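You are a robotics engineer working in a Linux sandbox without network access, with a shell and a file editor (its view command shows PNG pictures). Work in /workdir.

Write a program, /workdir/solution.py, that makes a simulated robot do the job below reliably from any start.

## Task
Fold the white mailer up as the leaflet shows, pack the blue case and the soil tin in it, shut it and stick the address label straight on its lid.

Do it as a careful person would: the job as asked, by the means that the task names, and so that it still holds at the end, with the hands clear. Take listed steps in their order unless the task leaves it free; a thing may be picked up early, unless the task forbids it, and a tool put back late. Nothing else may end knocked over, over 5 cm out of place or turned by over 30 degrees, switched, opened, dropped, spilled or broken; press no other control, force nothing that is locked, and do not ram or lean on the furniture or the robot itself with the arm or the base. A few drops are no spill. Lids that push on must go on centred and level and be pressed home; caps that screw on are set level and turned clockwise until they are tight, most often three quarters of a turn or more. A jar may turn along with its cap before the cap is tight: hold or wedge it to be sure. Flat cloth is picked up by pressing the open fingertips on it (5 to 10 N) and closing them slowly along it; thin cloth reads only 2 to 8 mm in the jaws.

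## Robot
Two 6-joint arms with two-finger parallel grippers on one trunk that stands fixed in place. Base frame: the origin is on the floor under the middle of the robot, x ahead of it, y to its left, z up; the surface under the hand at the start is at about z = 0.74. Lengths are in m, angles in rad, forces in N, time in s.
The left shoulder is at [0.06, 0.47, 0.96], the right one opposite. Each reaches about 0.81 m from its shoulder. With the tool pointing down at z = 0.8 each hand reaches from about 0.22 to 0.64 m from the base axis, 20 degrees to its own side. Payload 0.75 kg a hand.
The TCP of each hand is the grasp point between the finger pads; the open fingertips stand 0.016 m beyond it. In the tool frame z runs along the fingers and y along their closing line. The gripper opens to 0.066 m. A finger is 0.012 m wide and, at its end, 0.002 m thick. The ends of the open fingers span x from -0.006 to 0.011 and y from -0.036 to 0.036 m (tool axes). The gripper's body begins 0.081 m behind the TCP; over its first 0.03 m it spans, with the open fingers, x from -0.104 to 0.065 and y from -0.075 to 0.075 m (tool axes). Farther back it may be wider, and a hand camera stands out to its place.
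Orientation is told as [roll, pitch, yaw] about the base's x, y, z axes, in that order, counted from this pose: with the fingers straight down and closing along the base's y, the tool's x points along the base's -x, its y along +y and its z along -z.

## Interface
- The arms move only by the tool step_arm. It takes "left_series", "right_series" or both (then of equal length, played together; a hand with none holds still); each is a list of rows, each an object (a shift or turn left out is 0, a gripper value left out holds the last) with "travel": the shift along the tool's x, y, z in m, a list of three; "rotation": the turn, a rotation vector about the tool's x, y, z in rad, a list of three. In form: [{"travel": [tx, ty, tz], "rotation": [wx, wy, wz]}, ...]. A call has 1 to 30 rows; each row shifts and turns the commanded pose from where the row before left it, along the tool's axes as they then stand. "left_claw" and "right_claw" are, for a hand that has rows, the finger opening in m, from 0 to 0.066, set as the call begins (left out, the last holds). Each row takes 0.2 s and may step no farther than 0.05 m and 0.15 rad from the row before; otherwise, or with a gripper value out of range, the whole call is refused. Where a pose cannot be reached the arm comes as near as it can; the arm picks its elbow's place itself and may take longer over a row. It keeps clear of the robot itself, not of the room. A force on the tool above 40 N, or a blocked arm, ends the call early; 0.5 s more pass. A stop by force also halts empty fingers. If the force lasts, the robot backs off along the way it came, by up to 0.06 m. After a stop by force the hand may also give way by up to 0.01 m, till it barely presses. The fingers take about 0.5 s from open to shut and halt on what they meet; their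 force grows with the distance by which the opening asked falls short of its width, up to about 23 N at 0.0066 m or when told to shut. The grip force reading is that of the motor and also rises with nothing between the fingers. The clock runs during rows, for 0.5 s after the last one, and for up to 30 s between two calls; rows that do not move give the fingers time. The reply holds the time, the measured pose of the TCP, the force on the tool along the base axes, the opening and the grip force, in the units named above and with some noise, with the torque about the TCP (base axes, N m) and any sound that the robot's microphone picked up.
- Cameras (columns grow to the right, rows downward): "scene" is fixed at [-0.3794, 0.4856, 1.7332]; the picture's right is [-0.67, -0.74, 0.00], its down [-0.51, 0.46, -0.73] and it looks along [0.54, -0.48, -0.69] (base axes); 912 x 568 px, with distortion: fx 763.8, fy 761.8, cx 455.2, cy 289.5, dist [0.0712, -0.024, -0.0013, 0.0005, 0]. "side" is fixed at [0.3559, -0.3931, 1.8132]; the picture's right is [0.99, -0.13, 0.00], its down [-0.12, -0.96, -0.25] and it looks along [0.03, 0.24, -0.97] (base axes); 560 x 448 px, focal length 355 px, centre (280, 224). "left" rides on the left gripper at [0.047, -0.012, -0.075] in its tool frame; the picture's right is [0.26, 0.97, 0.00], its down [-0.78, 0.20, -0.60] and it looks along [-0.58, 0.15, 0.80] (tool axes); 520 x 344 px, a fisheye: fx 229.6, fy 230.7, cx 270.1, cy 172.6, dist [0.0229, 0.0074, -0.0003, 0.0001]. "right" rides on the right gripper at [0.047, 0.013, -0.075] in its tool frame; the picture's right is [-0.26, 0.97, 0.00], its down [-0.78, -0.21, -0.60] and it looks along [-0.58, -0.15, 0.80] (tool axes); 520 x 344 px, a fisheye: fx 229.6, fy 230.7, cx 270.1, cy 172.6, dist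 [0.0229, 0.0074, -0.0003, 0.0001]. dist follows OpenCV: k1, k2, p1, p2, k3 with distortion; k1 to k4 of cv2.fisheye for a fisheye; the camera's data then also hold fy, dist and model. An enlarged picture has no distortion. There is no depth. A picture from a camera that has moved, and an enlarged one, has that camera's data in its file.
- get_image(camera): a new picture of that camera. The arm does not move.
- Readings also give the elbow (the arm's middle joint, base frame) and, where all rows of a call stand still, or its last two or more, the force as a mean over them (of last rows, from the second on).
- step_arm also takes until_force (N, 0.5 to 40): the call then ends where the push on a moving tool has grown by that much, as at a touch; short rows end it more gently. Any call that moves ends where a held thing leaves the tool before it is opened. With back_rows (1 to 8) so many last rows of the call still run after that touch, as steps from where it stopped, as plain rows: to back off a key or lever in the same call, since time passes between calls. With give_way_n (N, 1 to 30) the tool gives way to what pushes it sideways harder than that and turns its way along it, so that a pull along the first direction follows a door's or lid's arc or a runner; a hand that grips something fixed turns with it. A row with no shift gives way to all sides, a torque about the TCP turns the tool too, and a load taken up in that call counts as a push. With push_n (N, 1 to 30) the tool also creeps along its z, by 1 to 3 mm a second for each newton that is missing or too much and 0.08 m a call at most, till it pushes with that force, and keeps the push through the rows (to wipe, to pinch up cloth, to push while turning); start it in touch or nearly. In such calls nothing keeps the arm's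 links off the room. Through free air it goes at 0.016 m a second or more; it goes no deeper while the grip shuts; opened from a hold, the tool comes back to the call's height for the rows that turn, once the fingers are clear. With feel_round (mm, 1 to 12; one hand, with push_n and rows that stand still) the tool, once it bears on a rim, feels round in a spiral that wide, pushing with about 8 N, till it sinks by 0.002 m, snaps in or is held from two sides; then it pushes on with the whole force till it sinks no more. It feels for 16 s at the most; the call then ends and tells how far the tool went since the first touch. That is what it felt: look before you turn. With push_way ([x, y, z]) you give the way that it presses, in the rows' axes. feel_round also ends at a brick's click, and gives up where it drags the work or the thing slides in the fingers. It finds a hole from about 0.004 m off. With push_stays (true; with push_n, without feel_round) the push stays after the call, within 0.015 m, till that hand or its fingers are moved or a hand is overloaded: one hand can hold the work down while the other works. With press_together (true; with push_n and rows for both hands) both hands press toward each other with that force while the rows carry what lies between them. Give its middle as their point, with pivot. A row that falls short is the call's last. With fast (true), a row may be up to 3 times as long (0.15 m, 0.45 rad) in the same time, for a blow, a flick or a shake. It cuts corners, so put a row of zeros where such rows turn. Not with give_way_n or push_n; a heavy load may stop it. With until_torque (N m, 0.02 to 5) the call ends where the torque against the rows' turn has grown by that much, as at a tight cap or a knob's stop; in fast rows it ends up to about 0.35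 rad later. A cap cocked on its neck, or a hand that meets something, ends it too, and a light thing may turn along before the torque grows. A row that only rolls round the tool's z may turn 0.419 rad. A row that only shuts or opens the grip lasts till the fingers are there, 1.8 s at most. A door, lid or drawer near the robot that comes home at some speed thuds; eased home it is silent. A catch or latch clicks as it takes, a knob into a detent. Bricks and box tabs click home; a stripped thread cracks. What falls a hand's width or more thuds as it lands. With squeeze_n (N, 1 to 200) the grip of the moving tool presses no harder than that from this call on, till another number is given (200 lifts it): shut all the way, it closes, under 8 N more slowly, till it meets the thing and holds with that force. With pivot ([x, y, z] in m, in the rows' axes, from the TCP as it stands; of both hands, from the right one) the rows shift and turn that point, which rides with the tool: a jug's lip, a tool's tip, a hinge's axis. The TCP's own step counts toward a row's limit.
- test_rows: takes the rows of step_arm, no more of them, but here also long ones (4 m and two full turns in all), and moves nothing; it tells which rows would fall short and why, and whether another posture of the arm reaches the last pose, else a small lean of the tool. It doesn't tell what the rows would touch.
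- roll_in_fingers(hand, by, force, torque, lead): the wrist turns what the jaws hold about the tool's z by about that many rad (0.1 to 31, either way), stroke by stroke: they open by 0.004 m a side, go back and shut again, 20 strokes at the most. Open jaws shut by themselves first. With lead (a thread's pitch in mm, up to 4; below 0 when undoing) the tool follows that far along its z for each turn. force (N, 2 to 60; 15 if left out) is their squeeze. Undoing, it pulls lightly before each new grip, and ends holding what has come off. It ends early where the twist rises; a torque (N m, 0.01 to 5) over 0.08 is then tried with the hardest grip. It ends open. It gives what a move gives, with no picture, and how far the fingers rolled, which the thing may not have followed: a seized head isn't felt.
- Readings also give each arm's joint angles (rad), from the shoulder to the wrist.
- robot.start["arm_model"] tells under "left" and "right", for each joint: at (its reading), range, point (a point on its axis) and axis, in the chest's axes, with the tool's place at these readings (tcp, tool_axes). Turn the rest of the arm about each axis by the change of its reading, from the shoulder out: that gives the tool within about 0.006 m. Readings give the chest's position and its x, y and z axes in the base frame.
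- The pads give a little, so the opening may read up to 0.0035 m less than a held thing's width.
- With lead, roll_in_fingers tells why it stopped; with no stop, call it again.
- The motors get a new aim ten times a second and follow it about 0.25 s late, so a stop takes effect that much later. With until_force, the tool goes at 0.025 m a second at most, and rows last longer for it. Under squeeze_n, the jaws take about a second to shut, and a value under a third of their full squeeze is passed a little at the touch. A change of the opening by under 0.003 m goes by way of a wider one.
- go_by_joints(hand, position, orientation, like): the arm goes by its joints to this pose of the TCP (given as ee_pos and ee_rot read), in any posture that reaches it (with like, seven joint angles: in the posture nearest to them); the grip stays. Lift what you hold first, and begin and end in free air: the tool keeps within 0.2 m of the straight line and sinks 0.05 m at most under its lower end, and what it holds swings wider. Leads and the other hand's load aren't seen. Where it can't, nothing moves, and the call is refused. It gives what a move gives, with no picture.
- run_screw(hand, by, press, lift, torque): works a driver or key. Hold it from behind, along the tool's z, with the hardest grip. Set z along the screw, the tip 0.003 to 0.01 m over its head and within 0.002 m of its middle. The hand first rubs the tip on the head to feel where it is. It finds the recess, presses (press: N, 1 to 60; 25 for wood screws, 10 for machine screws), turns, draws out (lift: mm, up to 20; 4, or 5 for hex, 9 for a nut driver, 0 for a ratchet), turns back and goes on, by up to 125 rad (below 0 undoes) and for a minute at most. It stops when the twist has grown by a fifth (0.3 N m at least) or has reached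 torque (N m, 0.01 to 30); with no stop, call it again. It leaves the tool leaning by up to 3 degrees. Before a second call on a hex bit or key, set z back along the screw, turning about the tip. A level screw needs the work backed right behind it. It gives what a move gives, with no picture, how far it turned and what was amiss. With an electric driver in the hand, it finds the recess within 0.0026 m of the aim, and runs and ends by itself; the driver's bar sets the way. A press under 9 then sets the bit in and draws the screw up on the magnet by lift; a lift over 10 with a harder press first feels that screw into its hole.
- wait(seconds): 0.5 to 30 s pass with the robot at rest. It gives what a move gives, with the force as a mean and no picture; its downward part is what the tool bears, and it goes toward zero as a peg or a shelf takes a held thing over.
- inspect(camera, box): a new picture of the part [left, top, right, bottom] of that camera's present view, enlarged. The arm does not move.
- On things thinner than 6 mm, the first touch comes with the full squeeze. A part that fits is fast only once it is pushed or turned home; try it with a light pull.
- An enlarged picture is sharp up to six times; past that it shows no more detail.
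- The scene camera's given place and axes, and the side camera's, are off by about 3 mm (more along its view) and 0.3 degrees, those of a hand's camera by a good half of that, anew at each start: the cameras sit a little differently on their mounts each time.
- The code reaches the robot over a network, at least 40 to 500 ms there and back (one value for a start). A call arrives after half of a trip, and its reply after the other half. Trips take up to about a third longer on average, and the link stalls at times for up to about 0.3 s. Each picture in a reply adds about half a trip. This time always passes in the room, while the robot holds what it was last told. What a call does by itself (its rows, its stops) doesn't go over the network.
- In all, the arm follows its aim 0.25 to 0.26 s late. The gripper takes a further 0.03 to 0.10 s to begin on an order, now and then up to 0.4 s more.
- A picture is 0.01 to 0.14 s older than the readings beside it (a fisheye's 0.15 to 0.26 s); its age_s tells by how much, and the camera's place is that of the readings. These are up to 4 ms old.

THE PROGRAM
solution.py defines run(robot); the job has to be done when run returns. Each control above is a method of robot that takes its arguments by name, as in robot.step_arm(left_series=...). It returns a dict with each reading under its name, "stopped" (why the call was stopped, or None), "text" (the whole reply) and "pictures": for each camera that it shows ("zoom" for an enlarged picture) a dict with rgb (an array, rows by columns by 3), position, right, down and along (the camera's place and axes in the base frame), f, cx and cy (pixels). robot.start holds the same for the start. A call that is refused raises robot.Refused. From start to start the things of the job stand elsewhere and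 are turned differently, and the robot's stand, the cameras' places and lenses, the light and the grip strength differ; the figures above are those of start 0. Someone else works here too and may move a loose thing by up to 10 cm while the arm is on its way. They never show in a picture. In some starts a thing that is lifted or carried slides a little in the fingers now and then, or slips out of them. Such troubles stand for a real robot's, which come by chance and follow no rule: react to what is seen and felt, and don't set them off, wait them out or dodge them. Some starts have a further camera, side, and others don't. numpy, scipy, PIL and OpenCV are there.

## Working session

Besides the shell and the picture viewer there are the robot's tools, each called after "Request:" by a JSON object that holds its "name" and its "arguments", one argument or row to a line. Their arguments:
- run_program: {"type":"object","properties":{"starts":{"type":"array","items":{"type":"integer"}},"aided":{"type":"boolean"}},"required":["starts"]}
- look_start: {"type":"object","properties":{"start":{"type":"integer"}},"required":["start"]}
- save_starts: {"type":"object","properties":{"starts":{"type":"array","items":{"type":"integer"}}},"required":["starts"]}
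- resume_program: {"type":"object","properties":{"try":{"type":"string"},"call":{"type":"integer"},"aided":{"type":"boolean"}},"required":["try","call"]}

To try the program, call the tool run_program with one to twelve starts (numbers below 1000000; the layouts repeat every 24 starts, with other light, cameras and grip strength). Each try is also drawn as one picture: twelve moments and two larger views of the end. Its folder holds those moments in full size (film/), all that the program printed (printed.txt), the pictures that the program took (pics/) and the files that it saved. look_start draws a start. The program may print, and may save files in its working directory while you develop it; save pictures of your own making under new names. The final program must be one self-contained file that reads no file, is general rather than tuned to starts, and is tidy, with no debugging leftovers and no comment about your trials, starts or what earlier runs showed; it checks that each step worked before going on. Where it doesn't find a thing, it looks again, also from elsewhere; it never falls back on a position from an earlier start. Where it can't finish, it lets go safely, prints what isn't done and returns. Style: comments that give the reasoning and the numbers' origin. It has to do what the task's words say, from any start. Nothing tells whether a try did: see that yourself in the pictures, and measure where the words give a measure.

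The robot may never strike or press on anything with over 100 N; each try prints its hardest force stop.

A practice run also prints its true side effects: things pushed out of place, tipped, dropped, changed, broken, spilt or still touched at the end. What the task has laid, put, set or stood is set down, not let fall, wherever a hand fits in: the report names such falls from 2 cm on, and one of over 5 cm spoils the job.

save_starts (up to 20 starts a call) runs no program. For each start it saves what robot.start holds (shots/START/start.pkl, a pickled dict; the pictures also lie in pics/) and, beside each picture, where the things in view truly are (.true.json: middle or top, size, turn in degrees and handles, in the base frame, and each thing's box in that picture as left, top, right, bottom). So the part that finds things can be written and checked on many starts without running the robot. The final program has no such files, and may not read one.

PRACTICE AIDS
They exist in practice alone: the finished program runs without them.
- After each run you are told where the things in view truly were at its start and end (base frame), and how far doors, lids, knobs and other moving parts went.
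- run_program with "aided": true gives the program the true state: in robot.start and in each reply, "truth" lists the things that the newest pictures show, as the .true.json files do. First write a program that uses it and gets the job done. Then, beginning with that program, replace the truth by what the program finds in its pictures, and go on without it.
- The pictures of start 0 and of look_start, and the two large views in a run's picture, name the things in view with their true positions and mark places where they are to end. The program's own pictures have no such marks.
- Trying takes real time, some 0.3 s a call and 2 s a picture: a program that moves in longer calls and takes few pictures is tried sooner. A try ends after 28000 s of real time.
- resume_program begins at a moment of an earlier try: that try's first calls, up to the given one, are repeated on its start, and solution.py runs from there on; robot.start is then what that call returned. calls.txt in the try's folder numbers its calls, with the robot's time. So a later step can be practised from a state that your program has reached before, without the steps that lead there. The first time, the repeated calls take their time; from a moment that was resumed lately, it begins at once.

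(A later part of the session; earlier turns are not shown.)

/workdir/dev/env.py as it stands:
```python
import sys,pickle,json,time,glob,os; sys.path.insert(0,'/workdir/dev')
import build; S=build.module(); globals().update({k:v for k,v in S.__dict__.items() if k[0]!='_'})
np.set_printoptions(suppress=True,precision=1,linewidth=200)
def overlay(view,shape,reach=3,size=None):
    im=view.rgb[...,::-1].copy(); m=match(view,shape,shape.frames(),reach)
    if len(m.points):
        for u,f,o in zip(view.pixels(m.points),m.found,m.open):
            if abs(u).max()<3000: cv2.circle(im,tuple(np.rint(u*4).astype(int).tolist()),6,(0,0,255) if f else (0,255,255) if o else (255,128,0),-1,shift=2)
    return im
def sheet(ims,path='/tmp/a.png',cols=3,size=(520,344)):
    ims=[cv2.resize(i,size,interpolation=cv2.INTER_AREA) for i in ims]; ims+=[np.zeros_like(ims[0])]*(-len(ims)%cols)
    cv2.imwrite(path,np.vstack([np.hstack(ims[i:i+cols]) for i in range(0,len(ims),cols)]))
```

View /workdir/runs/087_start12/film.png

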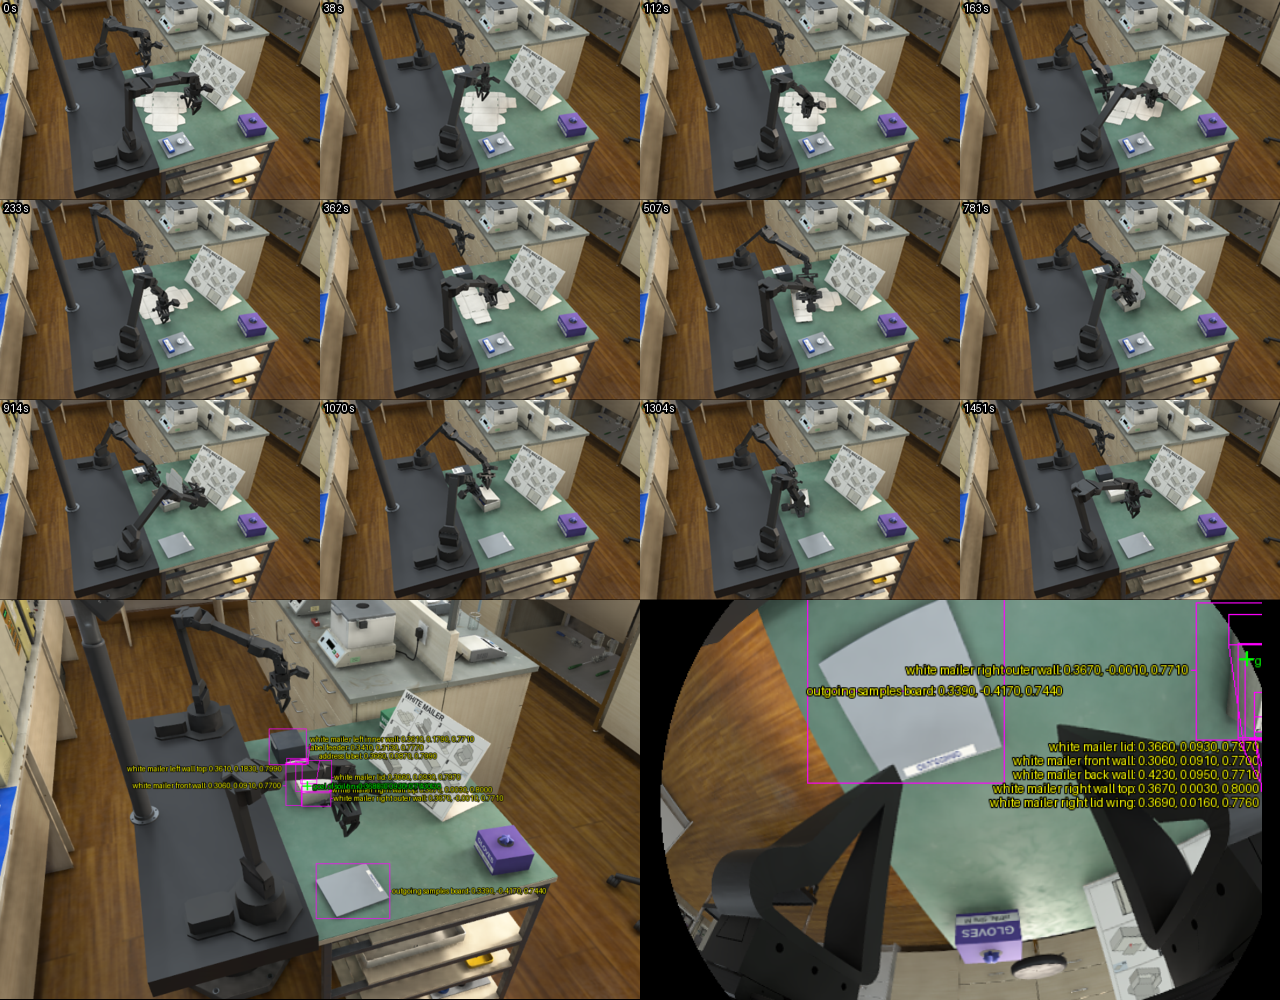

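```bash
cd /workdir; sed -n '/^== 603/,/^== 684/p' runs/087_start17/trace.txt | grep -v "get_image\|inspect" | sed 's/^\([0-9]* t[0-9]* \)[^ ]*>\([^> ]*>[^> ]* \)/\1\2/' | cut -c1-180 | head -56; sed -n '/^== 635/,/^== 663/p' runs/087_start12/trace.txt | grep -v "get_image\|inspect" | sed 's/^\([0-9]* t[0-9]* \)[^ ]*>\([^> ]*>[^> ]* \)/\1\2/' | cut -c1-180 | head -30; for r in 17 12 2 16; do grep '^==' runs/087_start$r/trace.txt | awk '{printf "%s %s %s %s %s %s %s| ", $3,$4,$5,$6,$7,$8,$9}'; echo; echo; done
```

```text
== 603 t1065 square the walls
604 t1085 approach:1026>fly:943 |r 108 -35 128 e 24 1 6 F 2 -3 1 g0.0 ||
605 t1087 approach:1026>fly:943 |r 84 -35 121 e 0 1 -1 F 2 -3 0 g0.0 ||
606 t1091 approach:1026>fly:943 |l -82 -35 123 e 2 1 1 F -2 -2 0 g0.0 ||
   LOOK 416 -28 -87 err [-0.1 -0.8 -0.2] agree 126/141 cpu 0.4
610 t1093 approach:1030>arrive:909 |r 83 -35 122 e -1 1 0 F -3 3 0 g0.0 |l -83 -36 123 e 1 0 1 F 1 1 -1 g0.0 ||
611 t1094 drag:1898>press:1068 |r 85 -36 71 e 1 0 1 F 0 0 0 g0.0 |l -84 -38 69 e 0 -1 -1 F 0 0 0 g0.0 ||
612 t1096 drag:1898>press:1069 |r 88 -38 61 e 4 -2 -1 F 4 -3 17 g0.0 |l -85 -38 63 e -1 -1 1 F -3 -2 19 g0.0 || lR=82 lI=97 lFE=91
613 t1099 slide:1923>drag:1906 |r 89 -128 49 e 4 -17 -13 F -1 3 -2 g0.0 |l -87 -152 45 e -5 -20 -17 F 3 2 -2 g0.0 || box 421 -22 -87
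   LOOK 421 -24 -87 unsure err [ 1.1 -1.5  0. ] agree 324/402 cpu 3.4
621 t1107 slide:1923>drag:1915 |r 96 -147 50 e 4 -17 -12 F -1 2 -2 g0.0 |l -79 -175 45 e -5 -20 -17 F 2 1 -2 g0.0 ||
   LOOK 421 -24 -87 err [ 0.8 -1.6  0.1] agree 118/152 cpu 0.4
625 t1110 slide:1923>drag:1915 |r 100 -160 50 e 5 -16 -12 F -1 2 -2 g0.0 |l -76 -191 46 e -6 -19 -16 F 3 1 -2 g0.0 ||
   LOOK 421 -24 -87 err [ 1.1 -1.3  0.1] agree 124/167 cpu 0.3
629 t1113 slide:1923>drag:1915 |r 104 -174 51 e 5 -16 -11 F -2 1 -2 g0.0 |l -72 -209 46 e -6 -19 -16 F 3 2 -1 g0.0 ||
630 t1114 slide:1923>drag:1916 |r 105 -175 112 e 1 -1 1 F 0 1 -2 g0.0 |l -69 -208 104 e 2 1 -1 F -1 1 -2 g0.0 ||
   LOOK 421 -25 -87 err [ 0.6 -2.3  0. ] agree 149/197 cpu 0.4
634 t1118 approach:1026>fly:943 |r 85 -35 121 e 1 1 -1 F 2 -3 0 g0.0 ||
635 t1120 approach:1026>fly:943 |l -84 -36 120 e 0 1 -2 F -2 -3 0 g0.0 ||
   LOOK 420 -24 -87 err [-0.2 -1.1  0. ] agree 127/142 cpu 0.4
639 t1123 approach:1030>arrive:909 |r 85 -35 122 e 1 0 0 F 0 1 -2 g0.0 |l -84 -36 120 e 0 0 -2 F 4 3 -1 g0.0 ||
640 t1124 approach:1030>arrive:913 |l -86 -36 121 e -2 0 -2 F 3 2 -1 g0.0 ||
641 t1125 approach:1030>arrive:913 |l -85 -37 121 e -1 -1 -1 F 3 3 -1 g0.0 ||
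642 t1126 drag:1898>press:1068 |r 85 -36 71 e 1 0 1 F 0 0 1 g0.0 |l -85 -38 70 e -1 -2 0 F 1 0 1 g0.0 ||
643 t1128 drag:1898>press:1069 |r 86 -39 62 e 2 -3 0 F 3 -3 18 g0.0 |l -85 -38 63 e -1 -2 1 F -4 -1 18 g0.0 ||
644 t1132 slide:1923>drag:1906 |r 94 -133 49 e 5 -17 -13 F -2 2 -2 g0.0 |l -81 -156 46 e -4 -20 -16 F 1 1 -2 g0.0 || box 423 -20 -87
   LOOK 423 -22 -86 unsure err [ 1.2 -1.4  0.2] agree 325/401 cpu 2.9
652 t1138 slide:1923>drag:1915 |r 98 -151 50 e 6 -16 -12 F -2 3 -2 g0.0 |l -80 -176 47 e -6 -20 -15 F 2 2 -1 g0.0 ||
   LOOK 423 -22 -86 err [ 0.9 -1.4  0.1] agree 117/155 cpu 0.4
656 t1142 slide:1923>drag:1915 |r 101 -164 51 e 6 -16 -12 F -2 2 -1 g0.0 |l -75 -193 47 e -5 -19 -15 F 3 1 -1 g0.0 ||
   LOOK 424 -22 -86 err [ 1.4 -1.3  0.2] agree 124/164 cpu 0.5
660 t1145 slide:1923>drag:1915 |r 105 -179 51 e 6 -16 -11 F -1 2 -1 g0.0 |l -72 -211 48 e -6 -19 -14 F 3 2 -1 g0.0 ||
661 t1146 slide:1923>drag:1916 |r 106 -179 112 e 1 0 1 F 1 -1 -2 g0.0 |l -69 -212 109 e 3 -1 1 F 1 1 -2 g0.0 ||
   LOOK 423 -23 -86 err [ 0.7 -2.3  0. ] agree 149/197 cpu 0.4
665 t1150 approach:1026>fly:943 |r 85 -36 123 e 1 0 1 F 2 -2 0 g0.0 ||
666 t1152 approach:1026>fly:943 |l -84 -37 121 e 0 -1 -1 F -3 -2 0 g0.0 ||
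   LOOK 422 -22 -86 err [-0.2 -1.4  0.1] agree 126/140 cpu 0.3
670 t1155 approach:1030>arrive:909 |r 85 -35 123 e 1 0 1 F 1 -3 1 g0.0 |l -85 -38 121 e -1 -1 -1 F 3 2 -2 g0.0 ||
671 t1156 approach:1030>arrive:913 |l -85 -35 122 e -1 1 0 F -3 -2 1 g0.0 ||
672 t1157 approach:1030>arrive:913 |l -83 -36 123 e 1 0 1 F -3 -2 1 g0.0 ||
673 t1158 drag:1898>press:1068 |r 84 -36 72 e 0 0 2 F 0 1 1 g0.0 |l -84 -36 71 e 0 0 1 F 1 0 0 g0.0 ||
674 t1160 drag:1898>press:1069 |r 86 -39 62 e 2 -3 0 F 4 -2 17 g0.0 |l -85 -38 63 e -1 -1 1 F -4 -3 18 g0.0 || lR=84 lI=95
675 t1163 slide:1923>drag:1906 |r 93 -121 62 e 4 -2 0 F 0 5 8 g0.0 |l -77 -141 64 e 0 -3 2 F 0 5 10 g0.0 || box 332 -29 -80
   LOOK 330 -30 -80 err [-0.4 -0.6  0. ] agree 122/139 cpu 0.3
679 t1166 slide:1923>drag:1916 |r 85 -41 122 e -2 -2 0 F -1 0 -2 g0.0 |l -81 -41 124 e 3 -2 1 F -1 0 -2 g0.0 || box 330 -29 -80
   LOOK 329 -31 -80 err [ 0.1 -1.2 -0. ] agree 143/154 cpu 0.4
683 t1170 withdraw:986>fly:943 |r 209 -20 171 e -1 0 1 F 0 2 1 g0.0 ||
684 t1172 withdraw:986>fly:943 |l -208 -21 171 e 2 -1 1 F 2 1 -1 g0.0 ||
== 684 t1172 slid to 329 -31 -80 cpu 24
== 635 t1124 stick the label on
636 t1142 approach:1026>fly:943 |r 83 -35 122 e -1 0 0 F 0 0 1 g0.0 ||
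637 t1148 approach:1026>fly:943 |l -85 -37 120 e -1 0 -2 F 1 0 1 g0.0 ||
   LOOK 411 -34 -78 err [ 0.1 -3.  -0.1] agree 137/165 cpu 0.4
641 t1151 approach:1030>arrive:909 |r 84 -34 123 e 1 1 1 F -2 4 -1 g0.0 |l -84 -37 122 e 0 0 0 F -2 -1 0 g0.0 ||
642 t1152 approach:1030>arrive:913 |r 84 -35 123 e 1 0 0 F 0 1 1 g0.0 ||
643 t1154 approach:1030>arrive:913 |l -85 -38 120 e -1 -1 -2 F 1 1 1 g0.0 ||
644 t1155 drag:1898>press:1068 |r 84 -36 71 e 0 -1 1 F -1 1 1 g0.0 |l -84 -38 71 e 0 -1 1 F 0 0 1 g0.0 ||
645 t1157 drag:1898>press:1069 |r 85 -38 61 e 2 -3 -1 F 4 -2 16 g0.0 |l -85 -39 63 e -1 -2 1 F -3 -2 17 g0.0 || lR=87
646 t1160 slide:1923>drag:1906 |r 49 -126 62 e 0 -3 0 F 1 5 7 g0.0 |l -110 -65 63 e -2 -3 1 F 4 4 7 g0.0 || box 353 -25 -99 lI=92
   LOOK 354 -18 -98 unsure err [ 1.9  9.  -0.3] agree 74/100 cpu 1.2
650 t1164 slide:1923>drag:1915 |r 108 -51 60 e 2 -7 -2 F -2 3 5 g0.0 |l -68 -38 62 e -7 -2 0 F -10 -5 21 g0.0 || box 351 -29 -100 lR=94 lI=86
   LOOK 352 -23 -100 err [ 1.5  9.2 -0.1] agree 84/106 cpu 0.4 WRONG
654 t1168 slide:1923>drag:1915 |r 111 -51 59 e 1 -11 -3 F -4 2 3 g0.0 |l -67 -36 62 e -9 0 0 F -12 -5 21 g0.0 || box 350 -35 -101
   LOOK 351 -28 -101 err [ 2.1  8.9 -0.2] agree 84/108 cpu 0.3
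658 t1171 slide:1923>drag:1916 |r 107 -49 119 e 1 1 0 F 0 0 -3 g0.0 |l -70 -40 124 e 2 -2 2 F 0 -1 -2 g0.0 ||
   LOOK 351 -29 -101 err [2.1 8.7 0.1] agree 97/113 cpu 0.4
662 t1175 withdraw:986>fly:943 |r 209 -21 170 e -1 -1 0 F -2 3 0 g0.0 ||
663 t1177 withdraw:986>fly:943 |l -209 -20 172 e 1 0 2 F 1 3 0 g0.0 ||
== 663 t1177 slid to 351 -29 -101 cpu 12
t76 lift the right back ear | t145 slid to 322 -140 -89 cpu| t164 lift the right side wall | t182 lift the right side wall #2| t202 fold the right back ear | t232 lift the left back ear | t256 lift the left side wall | t279 slid to 351 -92 -60 cpu| t298 fold the left back ear | t330 lift the front wall  | t352 fold the front wall  | t378 slid to 365 -131 -50 cpu| t434 fold the left front ear | t467 slid to 330 -103 -90 cpu| t504 fold the right front ear | t543 roll one side wall  | t576 slid to 330 -143 -90 cpu| t666 roll the other side wall | t700 slid to 370 -51 -100 cpu| t765 pack the case   | t810 pack the tin   | t843 slid to 410 -22 -90 cpu| t885 crease the tuck flap  | t927 crease the wings and the lid| t1025 shut the lid   | t1065 square the walls   | t1172 slid to 329 -31 -80 cpu| t1206 stick the label on  | t1264 wipe the label down  | t1340 square the walls #2  | 

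t80 lift the right back ear | t204 slid to 318 -11 -90 cpu| t224 lift the right side wall | t243 fold the right back ear | t275 lift the left back ear | t297 lift the left side wall | t317 fold the left back ear | t352 lift the front wall  | t383 slid to 371 -11 -100 cpu| t406 fold the front wall  | t464 fold the left front ear | t501 fold the right front ear | t539 roll one side wall  | t588 slid to 351 9 -90 cpu| t690 roll the other side wall | t721 slid to 412 -28 -80 cpu| t790 pack the case   | t846 pack the tin   | t896 crease the tuck flap  | t941 crease the wings and the lid| t1041 shut the lid   | t1083 square the walls   | t1124 stick the label on  | t1177 slid to 351 -29 -101 cpu| t1249 wipe the label down  | t1347 square the walls #2  | t1398 slid to 362 90 -90 cpu| 

t89 lift the right back ear | t123 lift the right side wall | t146 fold the right back ear | t184 lift the left back ear | t229 lift the left side wall | t266 slid to 351 -89 -70 cpu| t291 fold the left back ear | t329 lift the front wall  | t354 fold the front wall  | t410 fold the left front ear | t450 slid to 330 -100 -90 cpu| t498 fold the right front ear | t540 roll one side wall  | t578 slid to 340 -141 -90 cpu| t692 roll the other side wall | t755 slid to 438 -39 -110 cpu| t834 pack the case   | t886 pack the tin   | t942 crease the tuck flap  | t986 crease the wings and the lid| t1027 slid to 411 1 -100 cpu| t1142 shut the lid   | t1192 square the walls   | t1245 slid to 338 0 -81 cpu| t1282 stick the label on  | t1358 wipe the label down  | t1448 square the walls #2  | 

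t69 lift the right back ear | t249 slid to 321 1 -89 cpu| t266 lift the right side wall | t282 fold the right back ear | t311 lift the left back ear | t330 lift the left side wall | t348 fold the left back ear | t377 lift the front wall  | t404 slid to 390 -14 -90 cpu| t423 fold the front wall  | t475 fold the left front ear | t510 fold the right front ear | t545 roll one side wall  | t636 roll the other side wall | t660 slid to 399 21 -90 cpu| t721 pack the case   | t760 pack the tin   | t800 crease the tuck flap  | t836 crease the wings and the lid| t924 shut the lid   | t962 square the walls   | t990 stick the label on  | t1041 wipe the label down  | t1112 square the walls #2  | 
```

```bash
cd /workdir; cat src/p7*.py
```

```text
# ---------------------------------------------------------------------------------------------
# Packing, shutting and labelling
# ---------------------------------------------------------------------------------------------

def find(rig, thing, hand):
    """Looks for a loose thing round where it was last seen, then farther round and from other places."""
    centre, views, first = thing.frame.p, [], rig.goal(hand)
    # Drawn back toward its camera's side, the hand looks past its fingers and hides less.
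    for span, shift in ((100, None), (180, (70, 0, -35)), (180, (10, 60, -50)), (180, (10, -60, -50))):
        if shift:
            with suppress(Setback):
                rig.fly(hand, first @ Pose(shift))
        views += [rig.zoom(name, centre + block((-span, span), (-span, span), (0, 20))) for name in rig.wide]
        views = [view for view in views if view] + [rig.picture(hand.name)]
        score, frame = spot(views, thing, centre, span, centre[2])
        if score > thing.least:
            if thing is not rig.label:
                frame = spot(views, thing, frame.p, 20, support(rig, frame.p))[1]
            thing.frame = frame
            return
    raise Setback(f"the {thing.name} is not to be seen where it was")


def support(rig, place):
    """The height of what lies under a place: the mailer's floor, the board or the table."""
    if (np.abs(rig.mailer.frame().inverse()(place)[:2]) < (85, 58)).all():
        return CARD
    return BOARD if rig.ground.above(place * (1, 1, 0)) < 0 else 0.0


def berth(rig, thing):
    """Where a thing goes in the tray, and tool axes that can put it there.

    The wings and the tuck flap need the 15 mm along the side and front walls. The case lies in
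    front, so that the gripper's rail clears the standing lid; over the tin the hand leans forward.
    """
    if thing is rig.case:
        return Pose((0, -18, CARD)), [lean(1, out, closing=Y, bulk=s * X) for out in (20, 10, 30) for s in (-1, 1)]
    return Pose((22, 27, CARD)), [lean(1, 0, forward) for forward in (22, 30)]


def choose_grip(rig, thing):
    """The hand's pose on a thing, and relative to it, that is reached best at both ends of the way."""
    hand, (target, axes) = rig.hands[1], berth(rig, thing)
    other = cKDTree((rig.tin if thing is rig.case else rig.case).points())
    tray, options = cKDTree(rig.mailer.points()), []
    for R, yaw, tip in itertools.product(axes, range(0, 360, 15 if thing.round else 180), (0, -12, 12, -24, 24)):
        grip = fingertip(5 * Z, R, ZERO, 0)
        # Tipping the jaws sideways is a last resort; the thing then rights itself between them.
        pose = thing.frame @ flat(0, 0, yaw) @ Pose(abs(tip) / 3 * Z, turn(np.cross(R[:, 1], Z), tip)) @ grip
        body = pose(gripper_points(thing.size[1] + 16))
        room = min(other.query(body)[0].min(), tray.query(body)[0].min(), rig.ground.above(pose(GRIPPER)).min(), 10)
        way = stack([pose, pose + 70 * Z, rig.frame @ target @ grip + 80 * Z])
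        reach, roll = min(hand.leeway(way).min(), 20), np.ptp(hand.joints(way)[:, 5])
        options.append((reach + 10 * min(reach, 0) + 3 * room - abs(tip) - 4 * roll, pose, grip))
    return max(options, key=lambda option: option[0])[1:]


def pick_up(rig, thing):
    """The right hand takes the case or the tin off the board."""
    hand = rig.hands[1]
    for _ in range(4):
        seen, pose = thing.frame.p, rig.frame.inverse() @ choose_grip(rig, thing)[0]
        rig.fly(hand, pose + 70 * Z, claw=66)
        find(rig, thing, hand)
        if np.linalg.norm(thing.frame.p - seen) < 15:
            break
    pose, thing.grip = choose_grip(rig, thing)
    pose = rig.frame.inverse() @ pose
    rig.fly(hand, pose + 35 * Z, claw=min(thing.size[1] + (8 if thing.frame.p[2] == CARD else 24), 66))
    rig.arrive(hand.to())
    rig.go(hand.to(pose), step=12, hold=1)
    rig.go(hand.to(claw=0), hold=4, squeeze=200)
    rig.require(abs(hand.gap + 1.5 - thing.size[1]) < 4, f"the fingers missed the {thing.name}")
    rig.load = Load(hand, thing, hand.goal, hand.goal.inverse()(thing.points()))
    lift(rig, hand, height=30)


def set_down(rig, thing):
    """The thing is carried low until it is beside the tray, and only then lifted over the wall."""
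    hand, (target, axes) = rig.hands[1], berth(rig, thing)
    pose = target @ (thing.grip or fingertip(5 * Z, axes[0], ZERO, 0))
    beside = pose + ((112 + thing.size[0] / 2, -18, CARD) - target.p)
    rig.approach(hand.to(beside + 35 * Z))
    rig.require(hand.gap > thing.size[1] - 6, f"the {thing.name} has left the fingers")
    rig.go(hand.to(beside + (-3, 0, 66), beside + (-20, 0, 78), pose + (15, 0, 78), pose + 66 * Z, pose + 25 * Z))
    rig.arrive(hand.to(pose + 20 * Z))
    press(rig, hand.to(pose, push=-2 * Z))
    rig.load, thing.frame = None, rig.frame @ target
    rig.go(hand.to(claw=thing.size[1] + 6, push=ZERO), hold=3)
    lift(rig, hand, height=80)


def check_packed(rig, thing):
    if thing.frame.p[2] == CARD:
        hand = rig.hands[1]
        rig.fly(hand, Pose((30, -10, 130), lean(1, 10, 20, bulk=Y)), claw=66)
        find(rig, thing, hand)
        target = berth(rig, thing)[0]
        thing.placed = (np.abs((rig.frame.inverse() @ thing.frame).p - target.p) < (18, 9, 1)).all()


def crease_tuck(rig):
    """The right hand grips the tuck flap from the side and twists it to 110 degrees."""
    hand, holder, first = rig.hands[1], side_grip(rig, -1, forward=15), rig.mailer["tuck"]

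    def at(angle):
        return on(rig, "tuck", (50, 269.5, 1.5), {"tuck": angle}) @ Pose(R=tool(-X, Z, -Y))

    rig.approach(hover(holder, 45), hand.to(at(first).back(60), claw=40), creases=["lid"])
    hold_side(rig, holder)
    grasp(rig, hand.to(at(first)))
    rig.go(hand.to(*[at(a) for a in sweep(first, 110, 7.5)]), swing=8, hold=5)
    rig.go(hand.to(*[at(a) for a in sweep(110, 58, 7.5)]), swing=8)
    rig.expect({"tuck": 54})
    let_go(rig, hand, 24, 70)
    let_go(rig, holder.hand)


def wing_grip(rig, s, angle):
    """From above and outside, so that the hand clears the lid while it turns the wing in."""
    return (on(rig, ("wing", s), (119.5 * s, 192, 1.5), {("wing", s): angle})
            @ Pose(R=tool(polar(-Y, -s * X, 41), Z, -s * X)))


def crease_wing(rig, s):
    """Twists a wing in as far as the wrist goes, then squeezes it flat on the lid and stays.

    It has to spring back to more than square to slip in beside the side wall. The other hand
    holds the lid meanwhile, and is told the counterpart of the push.
    """
    hand, other, wing = rig.hands[s], rig.hands[-s], ("wing", s)
    if rig.mailer[wing] < 45:
        grasp(rig, hand.to(wing_grip(rig, s, rig.mailer[wing])))
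        rig.go(hand.to(*[wing_grip(rig, s, a) for a in sweep(rig.mailer[wing], 108, 7.5)]), swing=8, hold=8)
        rig.go(hand.to(*[wing_grip(rig, s, a) for a in sweep(108, 58, 7.5)]), swing=8)
        rig.expect({wing: 57})
        let_go(rig, hand, 24, 60)
    lid, first = on(rig, "lid", ZERO).R, rig.mailer[wing]

    def axes(yaw):
        return lid @ turn(Y, s * yaw) @ tool(polar(-s * X, -Y, 35), Z, -Y)

    def at(angle, gap=42, yaw=12):
        """The front fingertip on the wing's outside; the other finger passes behind the lid."""
        return Pose(on(rig, wing, (112.5 * s, 179, 0), {wing: angle}).p, axes(yaw)) @ Pose(
            -np.sign(axes(yaw)[:, 1] @ lid[:, 2]) * (gap / 2 + 1) * Y)

    def push(poses, force, gap, **options):
        rig.go(hand.to(*poses, claw=gap, push=-s * force * X), other.to(push=0.8 * s * force * X), ramp=True, **options)

    rig.fly(hand, at(first) + (45 * s, 0, 15), claw=42)
    rig.arrive(hand.to(at(first) + 10 * s * X))
    push([at(a) for a in (first, *sweep(first, 120, 12))], 5, 42, step=7)
    push([at(130, 30, 6)], 5, 30, hold=1)
    push([at(142, 22, 6)], 3, 22, hold=1)
    push([Pose(on(rig, "lid", (52 * s, 179, 4.5)).p, axes(0))], 0, 0, hold=4)
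    rig.require(hand.gap > 3.5, "the wing slipped from the fingers")
    rig.expect({wing: 172})
    rig.wait(2)


def crease_wings(rig):
    hands = rig.hands
    grips = {s: wing_grip(rig, s, rig.mailer["wing", s]) for s in SIDES}
    rig.approach(*[hands[s].to(grips[s].back(60), claw=40) for s in SIDES])
    grasp(rig, hands[-1].to(grips[-1]))
    crease_wing(rig, 1)
    if rig.mailer["wing", -1] >= 45:
        let_go(rig, hands[-1], 24, 60)
    crease_wing(rig, -1)
    # A new crease is stiff enough to push the tray about. So while both hands have the lid, they
    # give it a first bend, and press down lest the tray tip instead.
    first, hinge = rig.mailer["lid"], on(rig, "lid", (0, 117, 1.5)).p
    held = {hand: about(hinge, X, -first) @ rig.goal(hand) for hand in hands.values()}
    for start, end, down in ((first, first, 4), (first, 48, 4), (48, 22, 0)):
        rig.go(*[hand.to(*[about(hinge, X, a) @ pose for a in sweep(start, end, 6)], push=-down * Z)
                 for hand, pose in held.items()], step=10, ramp=True, hold=1)
        rig.expect({"lid": end})
    # The jaws open wide and forward, for the wings spring out between them.
    front = on(rig, "lid", ZERO).R[:, 2]
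    rig.go(*[hand.to(rig.goal(hand) + 22 * front, claw=66, push=ZERO) for hand in hands.values()], hold=2)
    rig.expect({("wing", s): 98 for s in SIDES})
    rig.go(*[hand.to(rig.goal(hand) + 48 * s * X, rig.goal(hand) + (100 * s, 0, 30)) for s, hand in hands.items()], step=20)


def behind_lid(rig, angle, off=0):
    """The left fingertips on the lid's outside, 40 mm from its crease, coming from the left."""
    return Pose(on(rig, "lid", (-32, 157, -off), {"lid": angle}).p, tool((0.72, -0.2, -0.66), (0, -0.85, 0.5), Z))


def shut(rig):
    """The right fingertips steer the tuck flap, and by it the lid, in behind the front wall.

    The left ones push on the lid, keep the tray from sliding and press the lid home.
    """
    hand, other = rig.hands[1], rig.hands[-1]
    first, rest = rig.mailer["lid"], rig.mailer["tuck"]

    def flap(lid, tuck):
        return on(rig, "tuck", (-15, 271.5, -2), {"lid": lid, "tuck": tuck}).p

    def force(lid, tuck):
        """The push that balances both creases, at 5.8 N mm per degree of elastic bend."""
        levers = [flap(lid, tuck) - on(rig, name, (0, y, 1.5), {"lid": lid}).p for name, y in (("lid", 117), ("tuck", 231.5))]
        moments = 5.8 * np.array([0.6 * min(lid - first, 9 + 0.42 * lid), tuck - rest])
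        return np.r_[0, np.linalg.solve([(-lever[2], lever[1]) for lever in levers], moments)]

    def axes(forward):
        return lean(1, 22 - 0.4 * forward, forward)

    rig.approach(hand.to(Pose(flap(first, rest) + 40 * Z, axes(5)), claw=0),
                 other.to(behind_lid(rig, first) + (-20, 25, 50), claw=0))
    rig.arrive(hand.to(Pose(flap(first, rest) + 8 * Z, axes(5))), other.to(behind_lid(rig, first, 8)))
    # Each stage: angles of lid and tuck flap to pass through, the right hand's lean, the left one's push.
    for path, forward, backing in (([(first, rest), (first + 8, 62), (first + 14, 75)], 10, 1), ([(48, 88), (54, 97)], 18, 3),
                                   ([(62, 101)], 25, 4), ([(70, 101)], 25, 5), ([(76, 100)], 25, 5)):
        path = [(max(lid, first), max(tuck, rest)) for lid, tuck in path]
        inward = on(rig, "lid", ZERO, {"lid": path[-1][0]}).R[:, 2]
        rig.go(hand.to(*[Pose(flap(*angles), axes(forward)) for angles in path], push=force(*path[-1])),
               other.to(*[behind_lid(rig, lid, 3) for lid, _ in path], push=backing * (inward - 0.3 * Y)),
               step=6, ramp=True)
        rig.expect(dict(zip(("lid", "tuck"), path[-1])))
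    start = rig.goal(hand)
    rig.go(hand.to(start + (0, -6, 2), push=ZERO), other.to(behind_lid(rig, 86), push=(0, -1, -8)), ramp=True, step=3)
    rig.go(hand.to(start + (0, -35, 25)), other.to(behind_lid(rig, 92)), step=10)
    rig.expect({"lid": 97, "tuck": 82})
    rig.go(other.to(rig.goal(other) + 15 * Z, rig.goal(other) + (-60, 0, 80), push=ZERO), hand.to(rig.goal(hand) + (40, 0, 50)))


def square_up(rig):
    """Front and back still lean out by 6 degrees. Pushed upright, they stay by the ears' friction."""
    def at(s, y, z=45):
        return Pose((0, -s * y, z), lean(1, 22, 8) if s > 0 else lean(-1, 28, -10, bulk=Y))

    hands = rig.hands
    rig.approach(*[hand.to(at(s, 85, 100), claw=0) for s, hand in hands.items()])
    rig.arrive(*[hand.to(at(s, 80)) for s, hand in hands.items()])
    rig.go(*[hand.to(at(s, 67), push=8 * s * Y) for s, hand in hands.items()], step=2, hold=4, ramp=True)
    rig.expect({"front": 90, "back": 89, "lid": 93, "tuck": 87})
    rig.go(*[hand.to(at(s, 85, 47), push=ZERO) for s, hand in hands.items()], step=5, ramp=True)
    lift(rig, *hands.values(), height=55)
    rig.squared = True


# The left hand takes the label by the near left corner of the end that stands over the feeder,
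# with one finger under it. The fingers point along its width, 30 degrees down.
LABEL_GRIP = Pose((-22, -37, -2), tool(polar(polar(X, Y, 3), -Z, 30), Z, Y))
LID_TOP = 59.5


def fetch_label(rig):
    hand, label = rig.hands[-1], rig.label

    def at(x=0, y=0, z=0):
        return rig.frame.inverse() @ label.frame @ (LABEL_GRIP + (x, y, z))

    for _ in range(4):
        seen = label.frame.p
        rig.fly(hand, at(-40, 0, 45), claw=22)
        find(rig, label, hand)
        if np.linalg.norm(label.frame.p - seen) < 15:
            break
    rig.arrive(hand.to(at(-40, 0, 45), at(-35)))
    rig.go(hand.to(at()), step=10, hold=1)
    rig.go(hand.to(claw=0), hold=4, squeeze=200)
    rig.load = Load(hand, label, hand.goal, LABEL_GRIP.inverse()(block((-35, 35), (-43, 43), (-40, 0))))
    rig.go(hand.to(at(0, -10, 10)), step=4)         # peeled toward the free end
    rig.go(hand.to(at(0, -20, 60)), step=8)
    view = rig.zoom("scene", label.points())
    if view and spot([view], label, label.frame.p, 4, FEEDER)[0] > 0.5:
        rig.load = None
        raise Setback("the label has stayed on its feeder")


def lay_label(rig):
    """The label hangs at 38 degrees. Its low edge touches first, and the hand unrolls it from there."""
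    hand = rig.hands[-1]
    holder = rig.hands[1].to(Pose((22, 0, LID_TOP), lean(1, 20, 5)), claw=0, push=-4 * Z)

    def at(x, y, z):
        return LABEL_GRIP + (x + 2, y + 1, z + 2 + LID_TOP)

    rig.approach(hand.to(at(11, 0, 65)), holder.hand.to(holder.poses[0] + (70, 0, 60), claw=0))
    rig.arrive(hand.to(at(11, 0, 50)))
    rig.go(hand.to(at(11, 0, 36), at(6, 0, 25), at(2.5, 0, 15), at(0, 0, 6)), step=4, hold=1)
    rig.go(hover(holder, 40))
    press(rig, holder)
    rig.load = None
    rig.go(hand.to(at(0, 0, 8), claw=10), hold=2)
    rig.go(hand.to(at(-10, -6, 8), at(-30, -15, 12), at(-60, -15, 40)), step=8)
    lift(rig, holder.hand, height=50)


def check_labelled(rig):
    """The label is as white as the lid; its print shows that it lies there."""
    area = rig.frame(grid(np.arange(-30, 30), np.arange(-38, 38), [LID_TOP]))
    view = rig.zoom("scene", area)
    white = view.sample(area, view.white)[0]
    rig.label.placed = np.mean(white < 0.7 * np.nanpercentile(white, 80)) > 0.04


def wipe_label(rig):
    """The left fingertips stroke the label from its middle to both sides. The right ones hold the box."""
    hand = rig.hands[-1]
    holder = rig.hands[1].to(Pose((88, 0, 62), lean(1, 46, 5)), claw=0, push=-11 * Z)

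    def at(x, y, z=0):
        return fingertip((x, y, LID_TOP + z), lean(-1, 20, 8), -X, 0)

    rig.approach(hand.to(at(0, 0, 40), claw=0), hover(holder, 45))
    press(rig, holder)
    for y, s in itertools.product((0, 13, 26, 38, -13, -26, -38), SIDES):
        rig.go(hand.to(rig.goal(hand) + 10 * Z, at(-5 * s, y, 10), at(-5 * s, y, 1), push=ZERO))
        rig.go(hand.to(at(-5 * s, y), at(38 * s, y), push=(2 * s, 0, -3)), step=11)
    lift(rig, hand, holder.hand, height=40)
    rig.wiped, rig.squared = True, False        # the strokes may have dragged the lid back
```

```bash
cd /workdir; cat src/p4*.py; cat /tmp/v.py; cat dev/look_test.py
```

```text
# ---------------------------------------------------------------------------------------------
# Vision: the models' outlines are fitted to the edges in the pictures
# ---------------------------------------------------------------------------------------------

# Spreads (mm along, and rad about, a camera's axes). The mounts' are those that the task gives.
FIXED_MOUNT = np.r_[3, 3, 6, np.radians([0.3, 0.3, 0.3])]
HAND_MOUNT = np.r_[1.7, 1.7, 2.5, np.radians([0.2, 0.2, 0.2])]
FIXED_SHAKE = np.r_[1.0, 1.0, 1.0, np.radians([0.01, 0.01, 0.05])]      # left over in one picture
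HAND_SHAKE = np.r_[0.5, 0.5, 0.5, np.radians([0.15, 0.15, 0.15])]
JOINT_SPREAD = np.radians([1.5, 1.5, 1.5, 3, 3, 3])


class Camera:
    def __init__(self, hand=None):
        self.hand = hand
        self.error = np.zeros(6)        # of its mount


class View:
    """One picture, with its lens and its place."""

    def __init__(self, picture, camera):
        self.camera, self.shake = camera, np.zeros(6)
        self.lens = {key: picture.get(key) for key in ("f", "fy", "cx", "cy", "dist", "model")}
        self.told = Pose(1e3 * np.array(picture["position"]) - TABLE,
                         np.c_[picture["right"], picture["down"], picture["along"]])
        if camera.hand:
            self.q, self.told = camera.hand.q, camera.hand.told.inverse() @ self.told
        self.rgb = np.asarray(picture["rgb"])
        r, g, b = np.moveaxis(cv2.GaussianBlur(self.rgb.astype(np.float32), (0, 0), 0.7), -1, 0)
        # Shade changes a colour's level but hardly its ratios. The table's green stands about 0.3
        # above the mean of red and blue, card about 0; r + b - g sets the two furthest apart.
        self.green = np.clip(((g - (r + b) / 2) / ((r + g + b) / 3 + 10) - 0.06) / 0.08, 0, 1) * (g > r)
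        self.white = r + b - g
        self.layers = {"blue": 2 * (b - r) / (b + r + 40), "red": np.log(r + 30), "grey": 3 * np.log(r + g + b + 90)}
        # The arms are the only dark grey things near the card.
        self.dark = (self.white < 0.36 * np.percentile(self.white[::4, ::4], 99)) & (self.green < 0.5)
        if self.lens["model"] == "fisheye":     # its picture fades to black at 1.1 rad from the middle
            rows, columns = np.indices(r.shape)
            rim = np.hypot(columns - self.lens["cx"], rows - self.lens["cy"]) > 1.14 * self.lens["f"]
            self.dark[rim], self.green[rim] = True, 0
        self.card = (~self.dark - 2.5 * self.green).astype(np.float32)      # for or against card lying there

    def pose(self):
        hand, error = self.camera.hand, self.camera.error + self.shake
        mount = self.told @ Pose(error[:3], rotation(error[3:]))
        return hand.chain(self.q + hand.offset)[0] @ mount if hand else mount

    def pixels(self, points):
        x, y, z = np.moveaxis(self.pose().inverse()(points), -1, 0)
        lens = self.lens
        if lens["model"] == "fisheye":
            r = np.hypot(x, y) + 1e-9
            angle = np.arctan2(r, z)
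            scale = angle * np.polyval(np.r_[lens["dist"][::-1], 1], angle ** 2) / r
            u, v = x * scale, y * scale
        else:
            u, v = x / np.maximum(z, 1), y / np.maximum(z, 1)
            if lens["dist"] is not None:
                k1, k2, p1, p2, k3 = lens["dist"]
                r2 = np.minimum(u * u + v * v, 1)
                scale = np.polyval([k3, k2, k1, 1], r2)
                u, v = (u * scale + 2 * p1 * u * v + p2 * (r2 + 2 * u * u),
                        v * scale + 2 * p2 * u * v + p1 * (r2 + 2 * v * v))
        return np.stack([lens["f"] * u + lens["cx"], (lens["fy"] or lens["f"]) * v + lens["cy"]], -1)

    def sample(self, points, *layers):
        """Each layer's values at points of the room; nan outside the picture."""
        where = np.moveaxis(self.pixels(points)[..., ::-1], -1, 0)
        return [map_coordinates(layer, where, np.float32, order=1, cval=np.nan) for layer in layers]


Match = namedtuple("Match", "panel points across offset found open")


def card_edges(view, points, across, reach):
    """Looks for the end of something white within `reach` of each point, along `across`.

    Returns the offsets of the edges, which were found, and which points the robot doesn't hide.
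    """
    pixel = np.median(np.linalg.norm(points - view.pose().p, axis=1)) / view.lens["f"]
    step = np.clip(0.6 * pixel, 0.5, 2)
    n, far = int(np.ceil(reach / step)), int(np.ceil(4.5 / step)) + 2
    offsets = np.arange(-n - far, n + far + 1) * step
    white, green, dark = view.sample(points[:, None] + offsets[:, None] * across[:, None],
                                     view.white, view.green, view.dark)

    def shifted(layer, k):
        return layer[:, far + k:far + k + 2 * n + 1]

    drop, greening = shifted(white, -2) - shifted(white, 2), shifted(green, 2) - shifted(green, -2)
    robot = dark > 0.5
    # Card in shade may be no whiter than the lit table; there the change to green has to do.
    drop = np.maximum(drop * (drop > 0.17 * shifted(white, -2) + 4), 25 * greening * (greening > 0.6))
    good = (drop > 0) & (shifted(green, -3) < 0.5) & ~shifted(robot, -3) & ~shifted(robot, far)
    offsets = offsets[far:-far]
    best = np.where(good, drop / (1 + 0.5 * (offsets / reach) ** 2), 0).argmax(1)
    found = good[np.arange(len(best)), best]
    hidden = shifted(robot, -far)[:, n] | shifted(robot, far)[:, n] | np.isnan(drop[:, n])
    return offsets[best], found, found | ~hidden


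def match(view, shape, frames, reach, panels=None):
    index, points, across, _ = shape.edges(frames, view.pose().p, panels)
    if len(index) == 0:
        return Match(index, points, across, np.zeros(0), index > 0, index > 0)
    return Match(index, points, across, *card_edges(view, points, across, reach))


def fit(views, shape, spreads, reaches=(10, 6, 3, 3), prior=None, calibrate=False):
    """Moves the values named in `spreads` until the shape's outline lies on the edges.

    This is robust Gauss-Newton with each value tied to its prior by its spread. To calibrate, the
    cameras' mounts and the arms' joint offsets move as well. Returns the spreads that remain.
    """
    keys, prior = list(spreads), prior or dict(shape.state)
    values = np.array([shape[key] - prior[key] for key in keys], float)
    unknowns = [(values, [spreads[key] for key in keys])]
    unknowns += [(view.shake, HAND_SHAKE if view.camera.hand else FIXED_SHAKE) for view in views]
    for camera in dict.fromkeys(view.camera for view in views if calibrate):
        unknowns.append((camera.error, HAND_MOUNT if camera.hand else FIXED_MOUNT))
        if camera.hand:
            unknowns.append((camera.hand.offset, JOINT_SPREAD))
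    ends = np.cumsum([len(vector) for vector, _ in unknowns])
    columns = {id(vector): slice(end - len(vector), end) for (vector, _), end in zip(unknowns, ends)}
    tie = np.concatenate([spread for _, spread in unknowns]) ** -2.0
    for reach in reaches:
        frames, rows, offsets = shape.frames(), [], []
        twists = np.array([shape.twists(key, frames) for key in keys])
        for view in views:
            m = match(view, shape, frames, reach)
            lever = np.c_[m.across, np.cross(m.points, m.across)][m.found]
            J, eye, hand = np.zeros((len(lever), len(tie))), view.pose(), view.camera.hand
            J[:, :len(keys)] = np.einsum("kni,ni->nk", twists[:, m.panel[m.found]], lever)
            J[:, columns[id(view.shake)]] = -lever @ np.r_[np.c_[eye.R.T, np.zeros((3, 3))], twist(eye.p, eye.R.T)].T
            if calibrate:
                J[:, columns[id(view.camera.error)]] = J[:, columns[id(view.shake)]]
                if hand:
                    J[:, columns[id(hand.offset)]] = -lever @ hand.chain(view.q + hand.offset)[1].T
            rows.append(J)
            offsets.append(m.offset[m.found])
        J, offsets = np.vstack(rows), np.concatenate(offsets)
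        now, change = np.concatenate([vector for vector, _ in unknowns]), np.zeros(len(tie))
        for scale in reach * np.array([1, 0.6, 0.4, 0.3]):
            # Neighbouring points share their errors, so each counts as good to 1.5 mm only.
            weight = 1 / (1 + ((offsets - J @ change) / scale) ** 2) ** 2 / 1.5 ** 2
            H = J.T @ (J * weight[:, None]) + np.diag(tie)
            change = np.linalg.solve(H, J.T @ (weight * offsets) - tie * now)
        for vector, _ in unknowns:
            vector += change[columns[id(vector)]]
        shape.state.update({key: prior[key] + value for key, value in zip(keys, values)})
    return dict(zip(keys, np.sqrt(np.diag(np.linalg.inv(H)))))


def agreement(views, shape, panels=None, reach=2.5):
    """How many points of the outline lie on edges, and how many are open to view."""
    frames = shape.frames()
    matches = [match(view, shape, frames, reach, panels) for view in views]
    return (sum((m.found / (1 + (m.offset / reach) ** 2)).sum() for m in matches),
            sum(m.open.sum() for m in matches))


def merit(views, shape, panels=None, reach=2.5):
    """Rates a shape by its outline, and by how well its silhouette covers card and spares the table.

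    The silhouette still counts where an edge is in shade or behind an arm. 60 square mm of it
    weigh as much as one point of the outline.
    """
    found, shown = agreement(views, shape, panels, reach)
    frames, index, area = shape.frames(), shape.rim[:, 0].astype(int), 0
    outline = (frames[index] @ Pose(shape.rim[:, 2:5])).p
    for view in views:
        mask, pixels = np.zeros(view.card.shape, np.uint8), np.rint(view.pixels(outline)).astype(np.int32)
        for polygon in np.split(pixels, np.flatnonzero(np.diff(index)) + 1):
            cv2.fillPoly(mask, [polygon], 1)
        pixel = np.linalg.norm(frames.p[0] - view.pose().p) / view.lens["f"]
        area += cv2.mean(view.card, mask)[0] * cv2.countNonZero(mask) * pixel ** 2
    return found - 0.5 * shown + area / 60


def search(views, shape, xs, ys, yaws):
    """Copies of the shape, best first, put where it would hide the table and have green round it."""
    places = grid(shape["x"] + xs, shape["y"] + ys, shape["yaw"] + yaws)
    moves, scores = flat(*places.T) @ shape.frame().inverse(), np.zeros(len(places))
    frames, step = shape.frames(), xs[1] - xs[0]
    for view in views:
        _, points, across, free = shape.edges(frames, view.pose().p)
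        if free.sum() < 10:
            continue
        keep = np.flatnonzero(free)[::1 + free.sum() // 70]
        blur = 0.4 * step * view.lens["f"] / np.linalg.norm(frames.p[0] - view.pose().p)
        for sign, layer in ((1, view.green), (-1, view.card)):
            probes = (points + sign * 0.7 * step * across)[keep]
            scores += np.nan_to_num(view.sample(moves(probes), cv2.GaussianBlur(layer, (0, 0), blur))[0]).mean(1)
    while scores.max() > -np.inf:
        best = places[scores.argmax()]
        yield shape.but(dict(zip(("x", "y", "yaw"), best)))
        scores[(np.abs(places - best) < 2.5 * np.array([step, step, yaws[1] - yaws[0]])).all(1)] = -np.inf


def scan(views, shape, crease):
    """Tries a crease at all its angles. To win, another angle must be clearly better than the present one."""
    options = [{crease: angle} for angle in range(-10, 131, 5)]
    if crease == "lid":
        # Once shut, it has no outline of its own; it is known by not standing up.
        options = [{crease: angle} for angle in (*range(-10, 71, 5), 95)]
    if crease[0] == "outer":
        # A side wall is locked, or else each of its two upper creases has been bent or has not.
        options = [rolled_wall(crease[1]), side_wall(crease[1], 0, 0, 10)]
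        options += [side_wall(crease[1], angle, rim, inner) for angle in range(15, 80, 10) for rim in (0, 40) for inner in (15, 60)]
    panels = shape.carried_by(crease)
    scores = [merit(views, shape.but(option), panels, 4) - min(abs(option[crease] - shape[crease]) / 3, 5) for option in options]
    shape.state.update(options[np.argmax(scores)])


def measure(views, shape, creases=(), span=0, swing=0):
    """The shape with its place and some creases fitted; a place is sought within `span` mm and `swing` degrees."""
    guesses = [shape.but({})]
    if span:
        shifts = np.arange(-span, span + 1, min(span / 4, 20))
        guesses += itertools.islice(search(views, shape, shifts, shifts, np.arange(-swing, swing + 1, min(swing / 4, 10))),
                                    3 if span < 100 else 8)
    for guess in guesses:
        for view in views:
            view.shake[:] = 0
        fit(views, guess, dict(x=20, y=20, yaw=7), (25, 15, 8, 4) if span > 100 else (12, 7, 4))
    guesses = sorted(guesses, key=lambda guess: -merit(views, guess))[:2]
    # A crease far from what is expected would drag the place along, so the old place gets its chance too.
    for guess in guesses + [shape.but({})] * bool(span and creases):
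        for crease in creases:
            scan(views, guess, crease)
        fit(views, guess, {**dict(x=15, y=15, yaw=5), **dict.fromkeys(creases, 5)}, (7, 4, 3))
        guesses.append(guess)
    return max(guesses, key=lambda guess: merit(views, guess))


def spot(views, thing, centre, span, base):
    """Where the thing's top shows best within `span` of a centre, if it stands at height `base`.

    Each picture is laid onto the plane of that top. The score is the mean agreement, up to 1,
    between the directions of the slopes there and those of the outline, in the pictures that see
    it best. A round thing may be lighter or darker than what lies behind, so its directions count
    with doubled angles. Returns the score and the thing's frame.
    """
    cell, half = 1.5, 38
    axis = cell * np.arange(-int(span / cell) - half, int(span / cell) + half + 1)
    plane = grid(centre[0] + axis, centre[1] + axis, [base + thing.size[2]]).reshape(len(axis), len(axis), 3)
    power, fields = 1 + thing.round, []
    for view in views:
        pixel = np.linalg.norm(view.pose().p - plane[len(axis) // 2, len(axis) // 2]) / view.lens["f"]
        layers = [cv2.GaussianBlur(gain * view.layers[name], (0, 0), max(0.6 * cell / pixel, 0.3))
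                  for name, gain in thing.gains.items()]
        slopes = np.nan_to_num(np.tensordot([1, 1j], np.gradient(view.sample(plane, *layers), axis=(1, 2)), 1))
        field = ((slopes / (np.linalg.norm(slopes, axis=0) + 0.03)) ** power).sum(0)
        fields.append(np.stack([field.real, field.imag], -1).astype(np.float32))

    def template(yaw):
        points, normals = (thing.outline @ [1, 1j] * np.exp(1j * np.radians(yaw))).T
        drawn = np.zeros((2 * half + 1, 2 * half + 1), complex)
        np.add.at(drawn, tuple(np.rint(np.array([points.real, points.imag]) / cell + half).astype(int)), normals ** power)
        return cv2.GaussianBlur(np.stack([drawn.real, drawn.imag], -1).astype(np.float32), (0, 0), 0.6) / len(points)

    total, best = sum(fields), (-np.inf,)
    for yaw in [0] if thing.round else range(0, 180, 2):
        _, score, _, (j, i) = cv2.minMaxLoc(cv2.matchTemplate(total, template(yaw), cv2.TM_CCORR))
        best = max(best, (score, i, j, yaw))
    _, i, j, yaw = best
    scores = [(field[i:i + 2 * half + 1, j:j + 2 * half + 1] * template(yaw)).sum() for field in fields]
    # Of the two turns that look alike, that with y away from the robot suits the label on its feeder.
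    return np.mean(sorted(scores)[-2:]), Pose((*plane[i + half, j + half, :2], base), turn(Z, yaw - 180))


import sys; sys.path.insert(0,'/workdir/dev')
from env import *; import hook
ims=[]
for a in sys.argv[2:]:
    run,n=a.split(':'); d=pickle.load(open(f'/workdir/runs/{run}/look{n}.pkl','rb'))
    print(a,{hook.short(k):round(v) for k,v in d['got'].state.items() if abs(v)>1},[ (round(x[0]),x[1]) for x in (agreement([v],d['got']) for v in d['views'])])
    print('   true',{hook.short(k):round(v[0]) for k,v in d['T'].items() if abs(v[0])>1})
    ims+=[overlay(v,d['got']) for v in d['views']][:int(sys.argv[1])]
sheet(ims)
import sys; sys.path.insert(0,'/workdir/dev')
from env import *; import hook
from multiprocessing import Pool
def one(run):
    fs=sorted(glob.glob(f'/workdir/runs/{run}/look*.pkl'),key=lambda f:int(f.split('look')[-1][:-4])); g=None; out=[]; cpu=0; E=[]
    for f in fs:
        d=pickle.load(open(f,'rb')); views=d['views']; cr=d['creases']; pl=lambda m:np.array([m['x'],m['y'],m['yaw']])
        if d['place'] is None: continue
        if g is None: g=wrap(pl(d['got'])-d['place'],np.array([1e4,1e4,360]))
        if not views: continue
        t0=time.process_time(); m=measure(views,d['prior'],cr); a,b=agreement(views,m); mode=0
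        if a<.8*b or any(abs(m[c]-d['prior'][c])>8 for c in cr): m=measure(views,d['prior'],cr,40,20); mode=1; a,b=agreement(views,m)
        cpu+=time.process_time()-t0
        e=wrap(pl(m)-d['place']-g,np.array([1e4,1e4,360])); E.append(e)
        bad=[f'{hook.short(c)}={m[c]:.0f}({d["T"][c][0]:.0f}; prior {d["prior"][c]:.0f})' for c in cr if c in d['T'] and d['T'][c][1]>=d['n']-6 and abs(m[c]-d['T'][c][0])>4.5]
        if bad or (abs(e)>(5,5,2)).any() or a<.5*b: out.append(f'  {run} {d["n"]} v{len(views)} mode{mode} {e} {a:.0f}/{b} '+' '.join(bad))
    return f'{run}: {len(E)} looks rms {np.sqrt(np.mean(np.square(E),0))} cpu {cpu:.0f}\n'+''.join(o+'\n' for o in out)
if __name__=='__main__':
    if os.environ.get('AREA'): S.AREA=float(os.environ['AREA'])
    runs=[os.path.basename(d) for a in sys.argv[1:] for d in sorted(glob.glob(f'/workdir/runs/{a}*'))]
    with Pool(2) as p:
        for o in p.imap(one,runs): print(o,end='')
```

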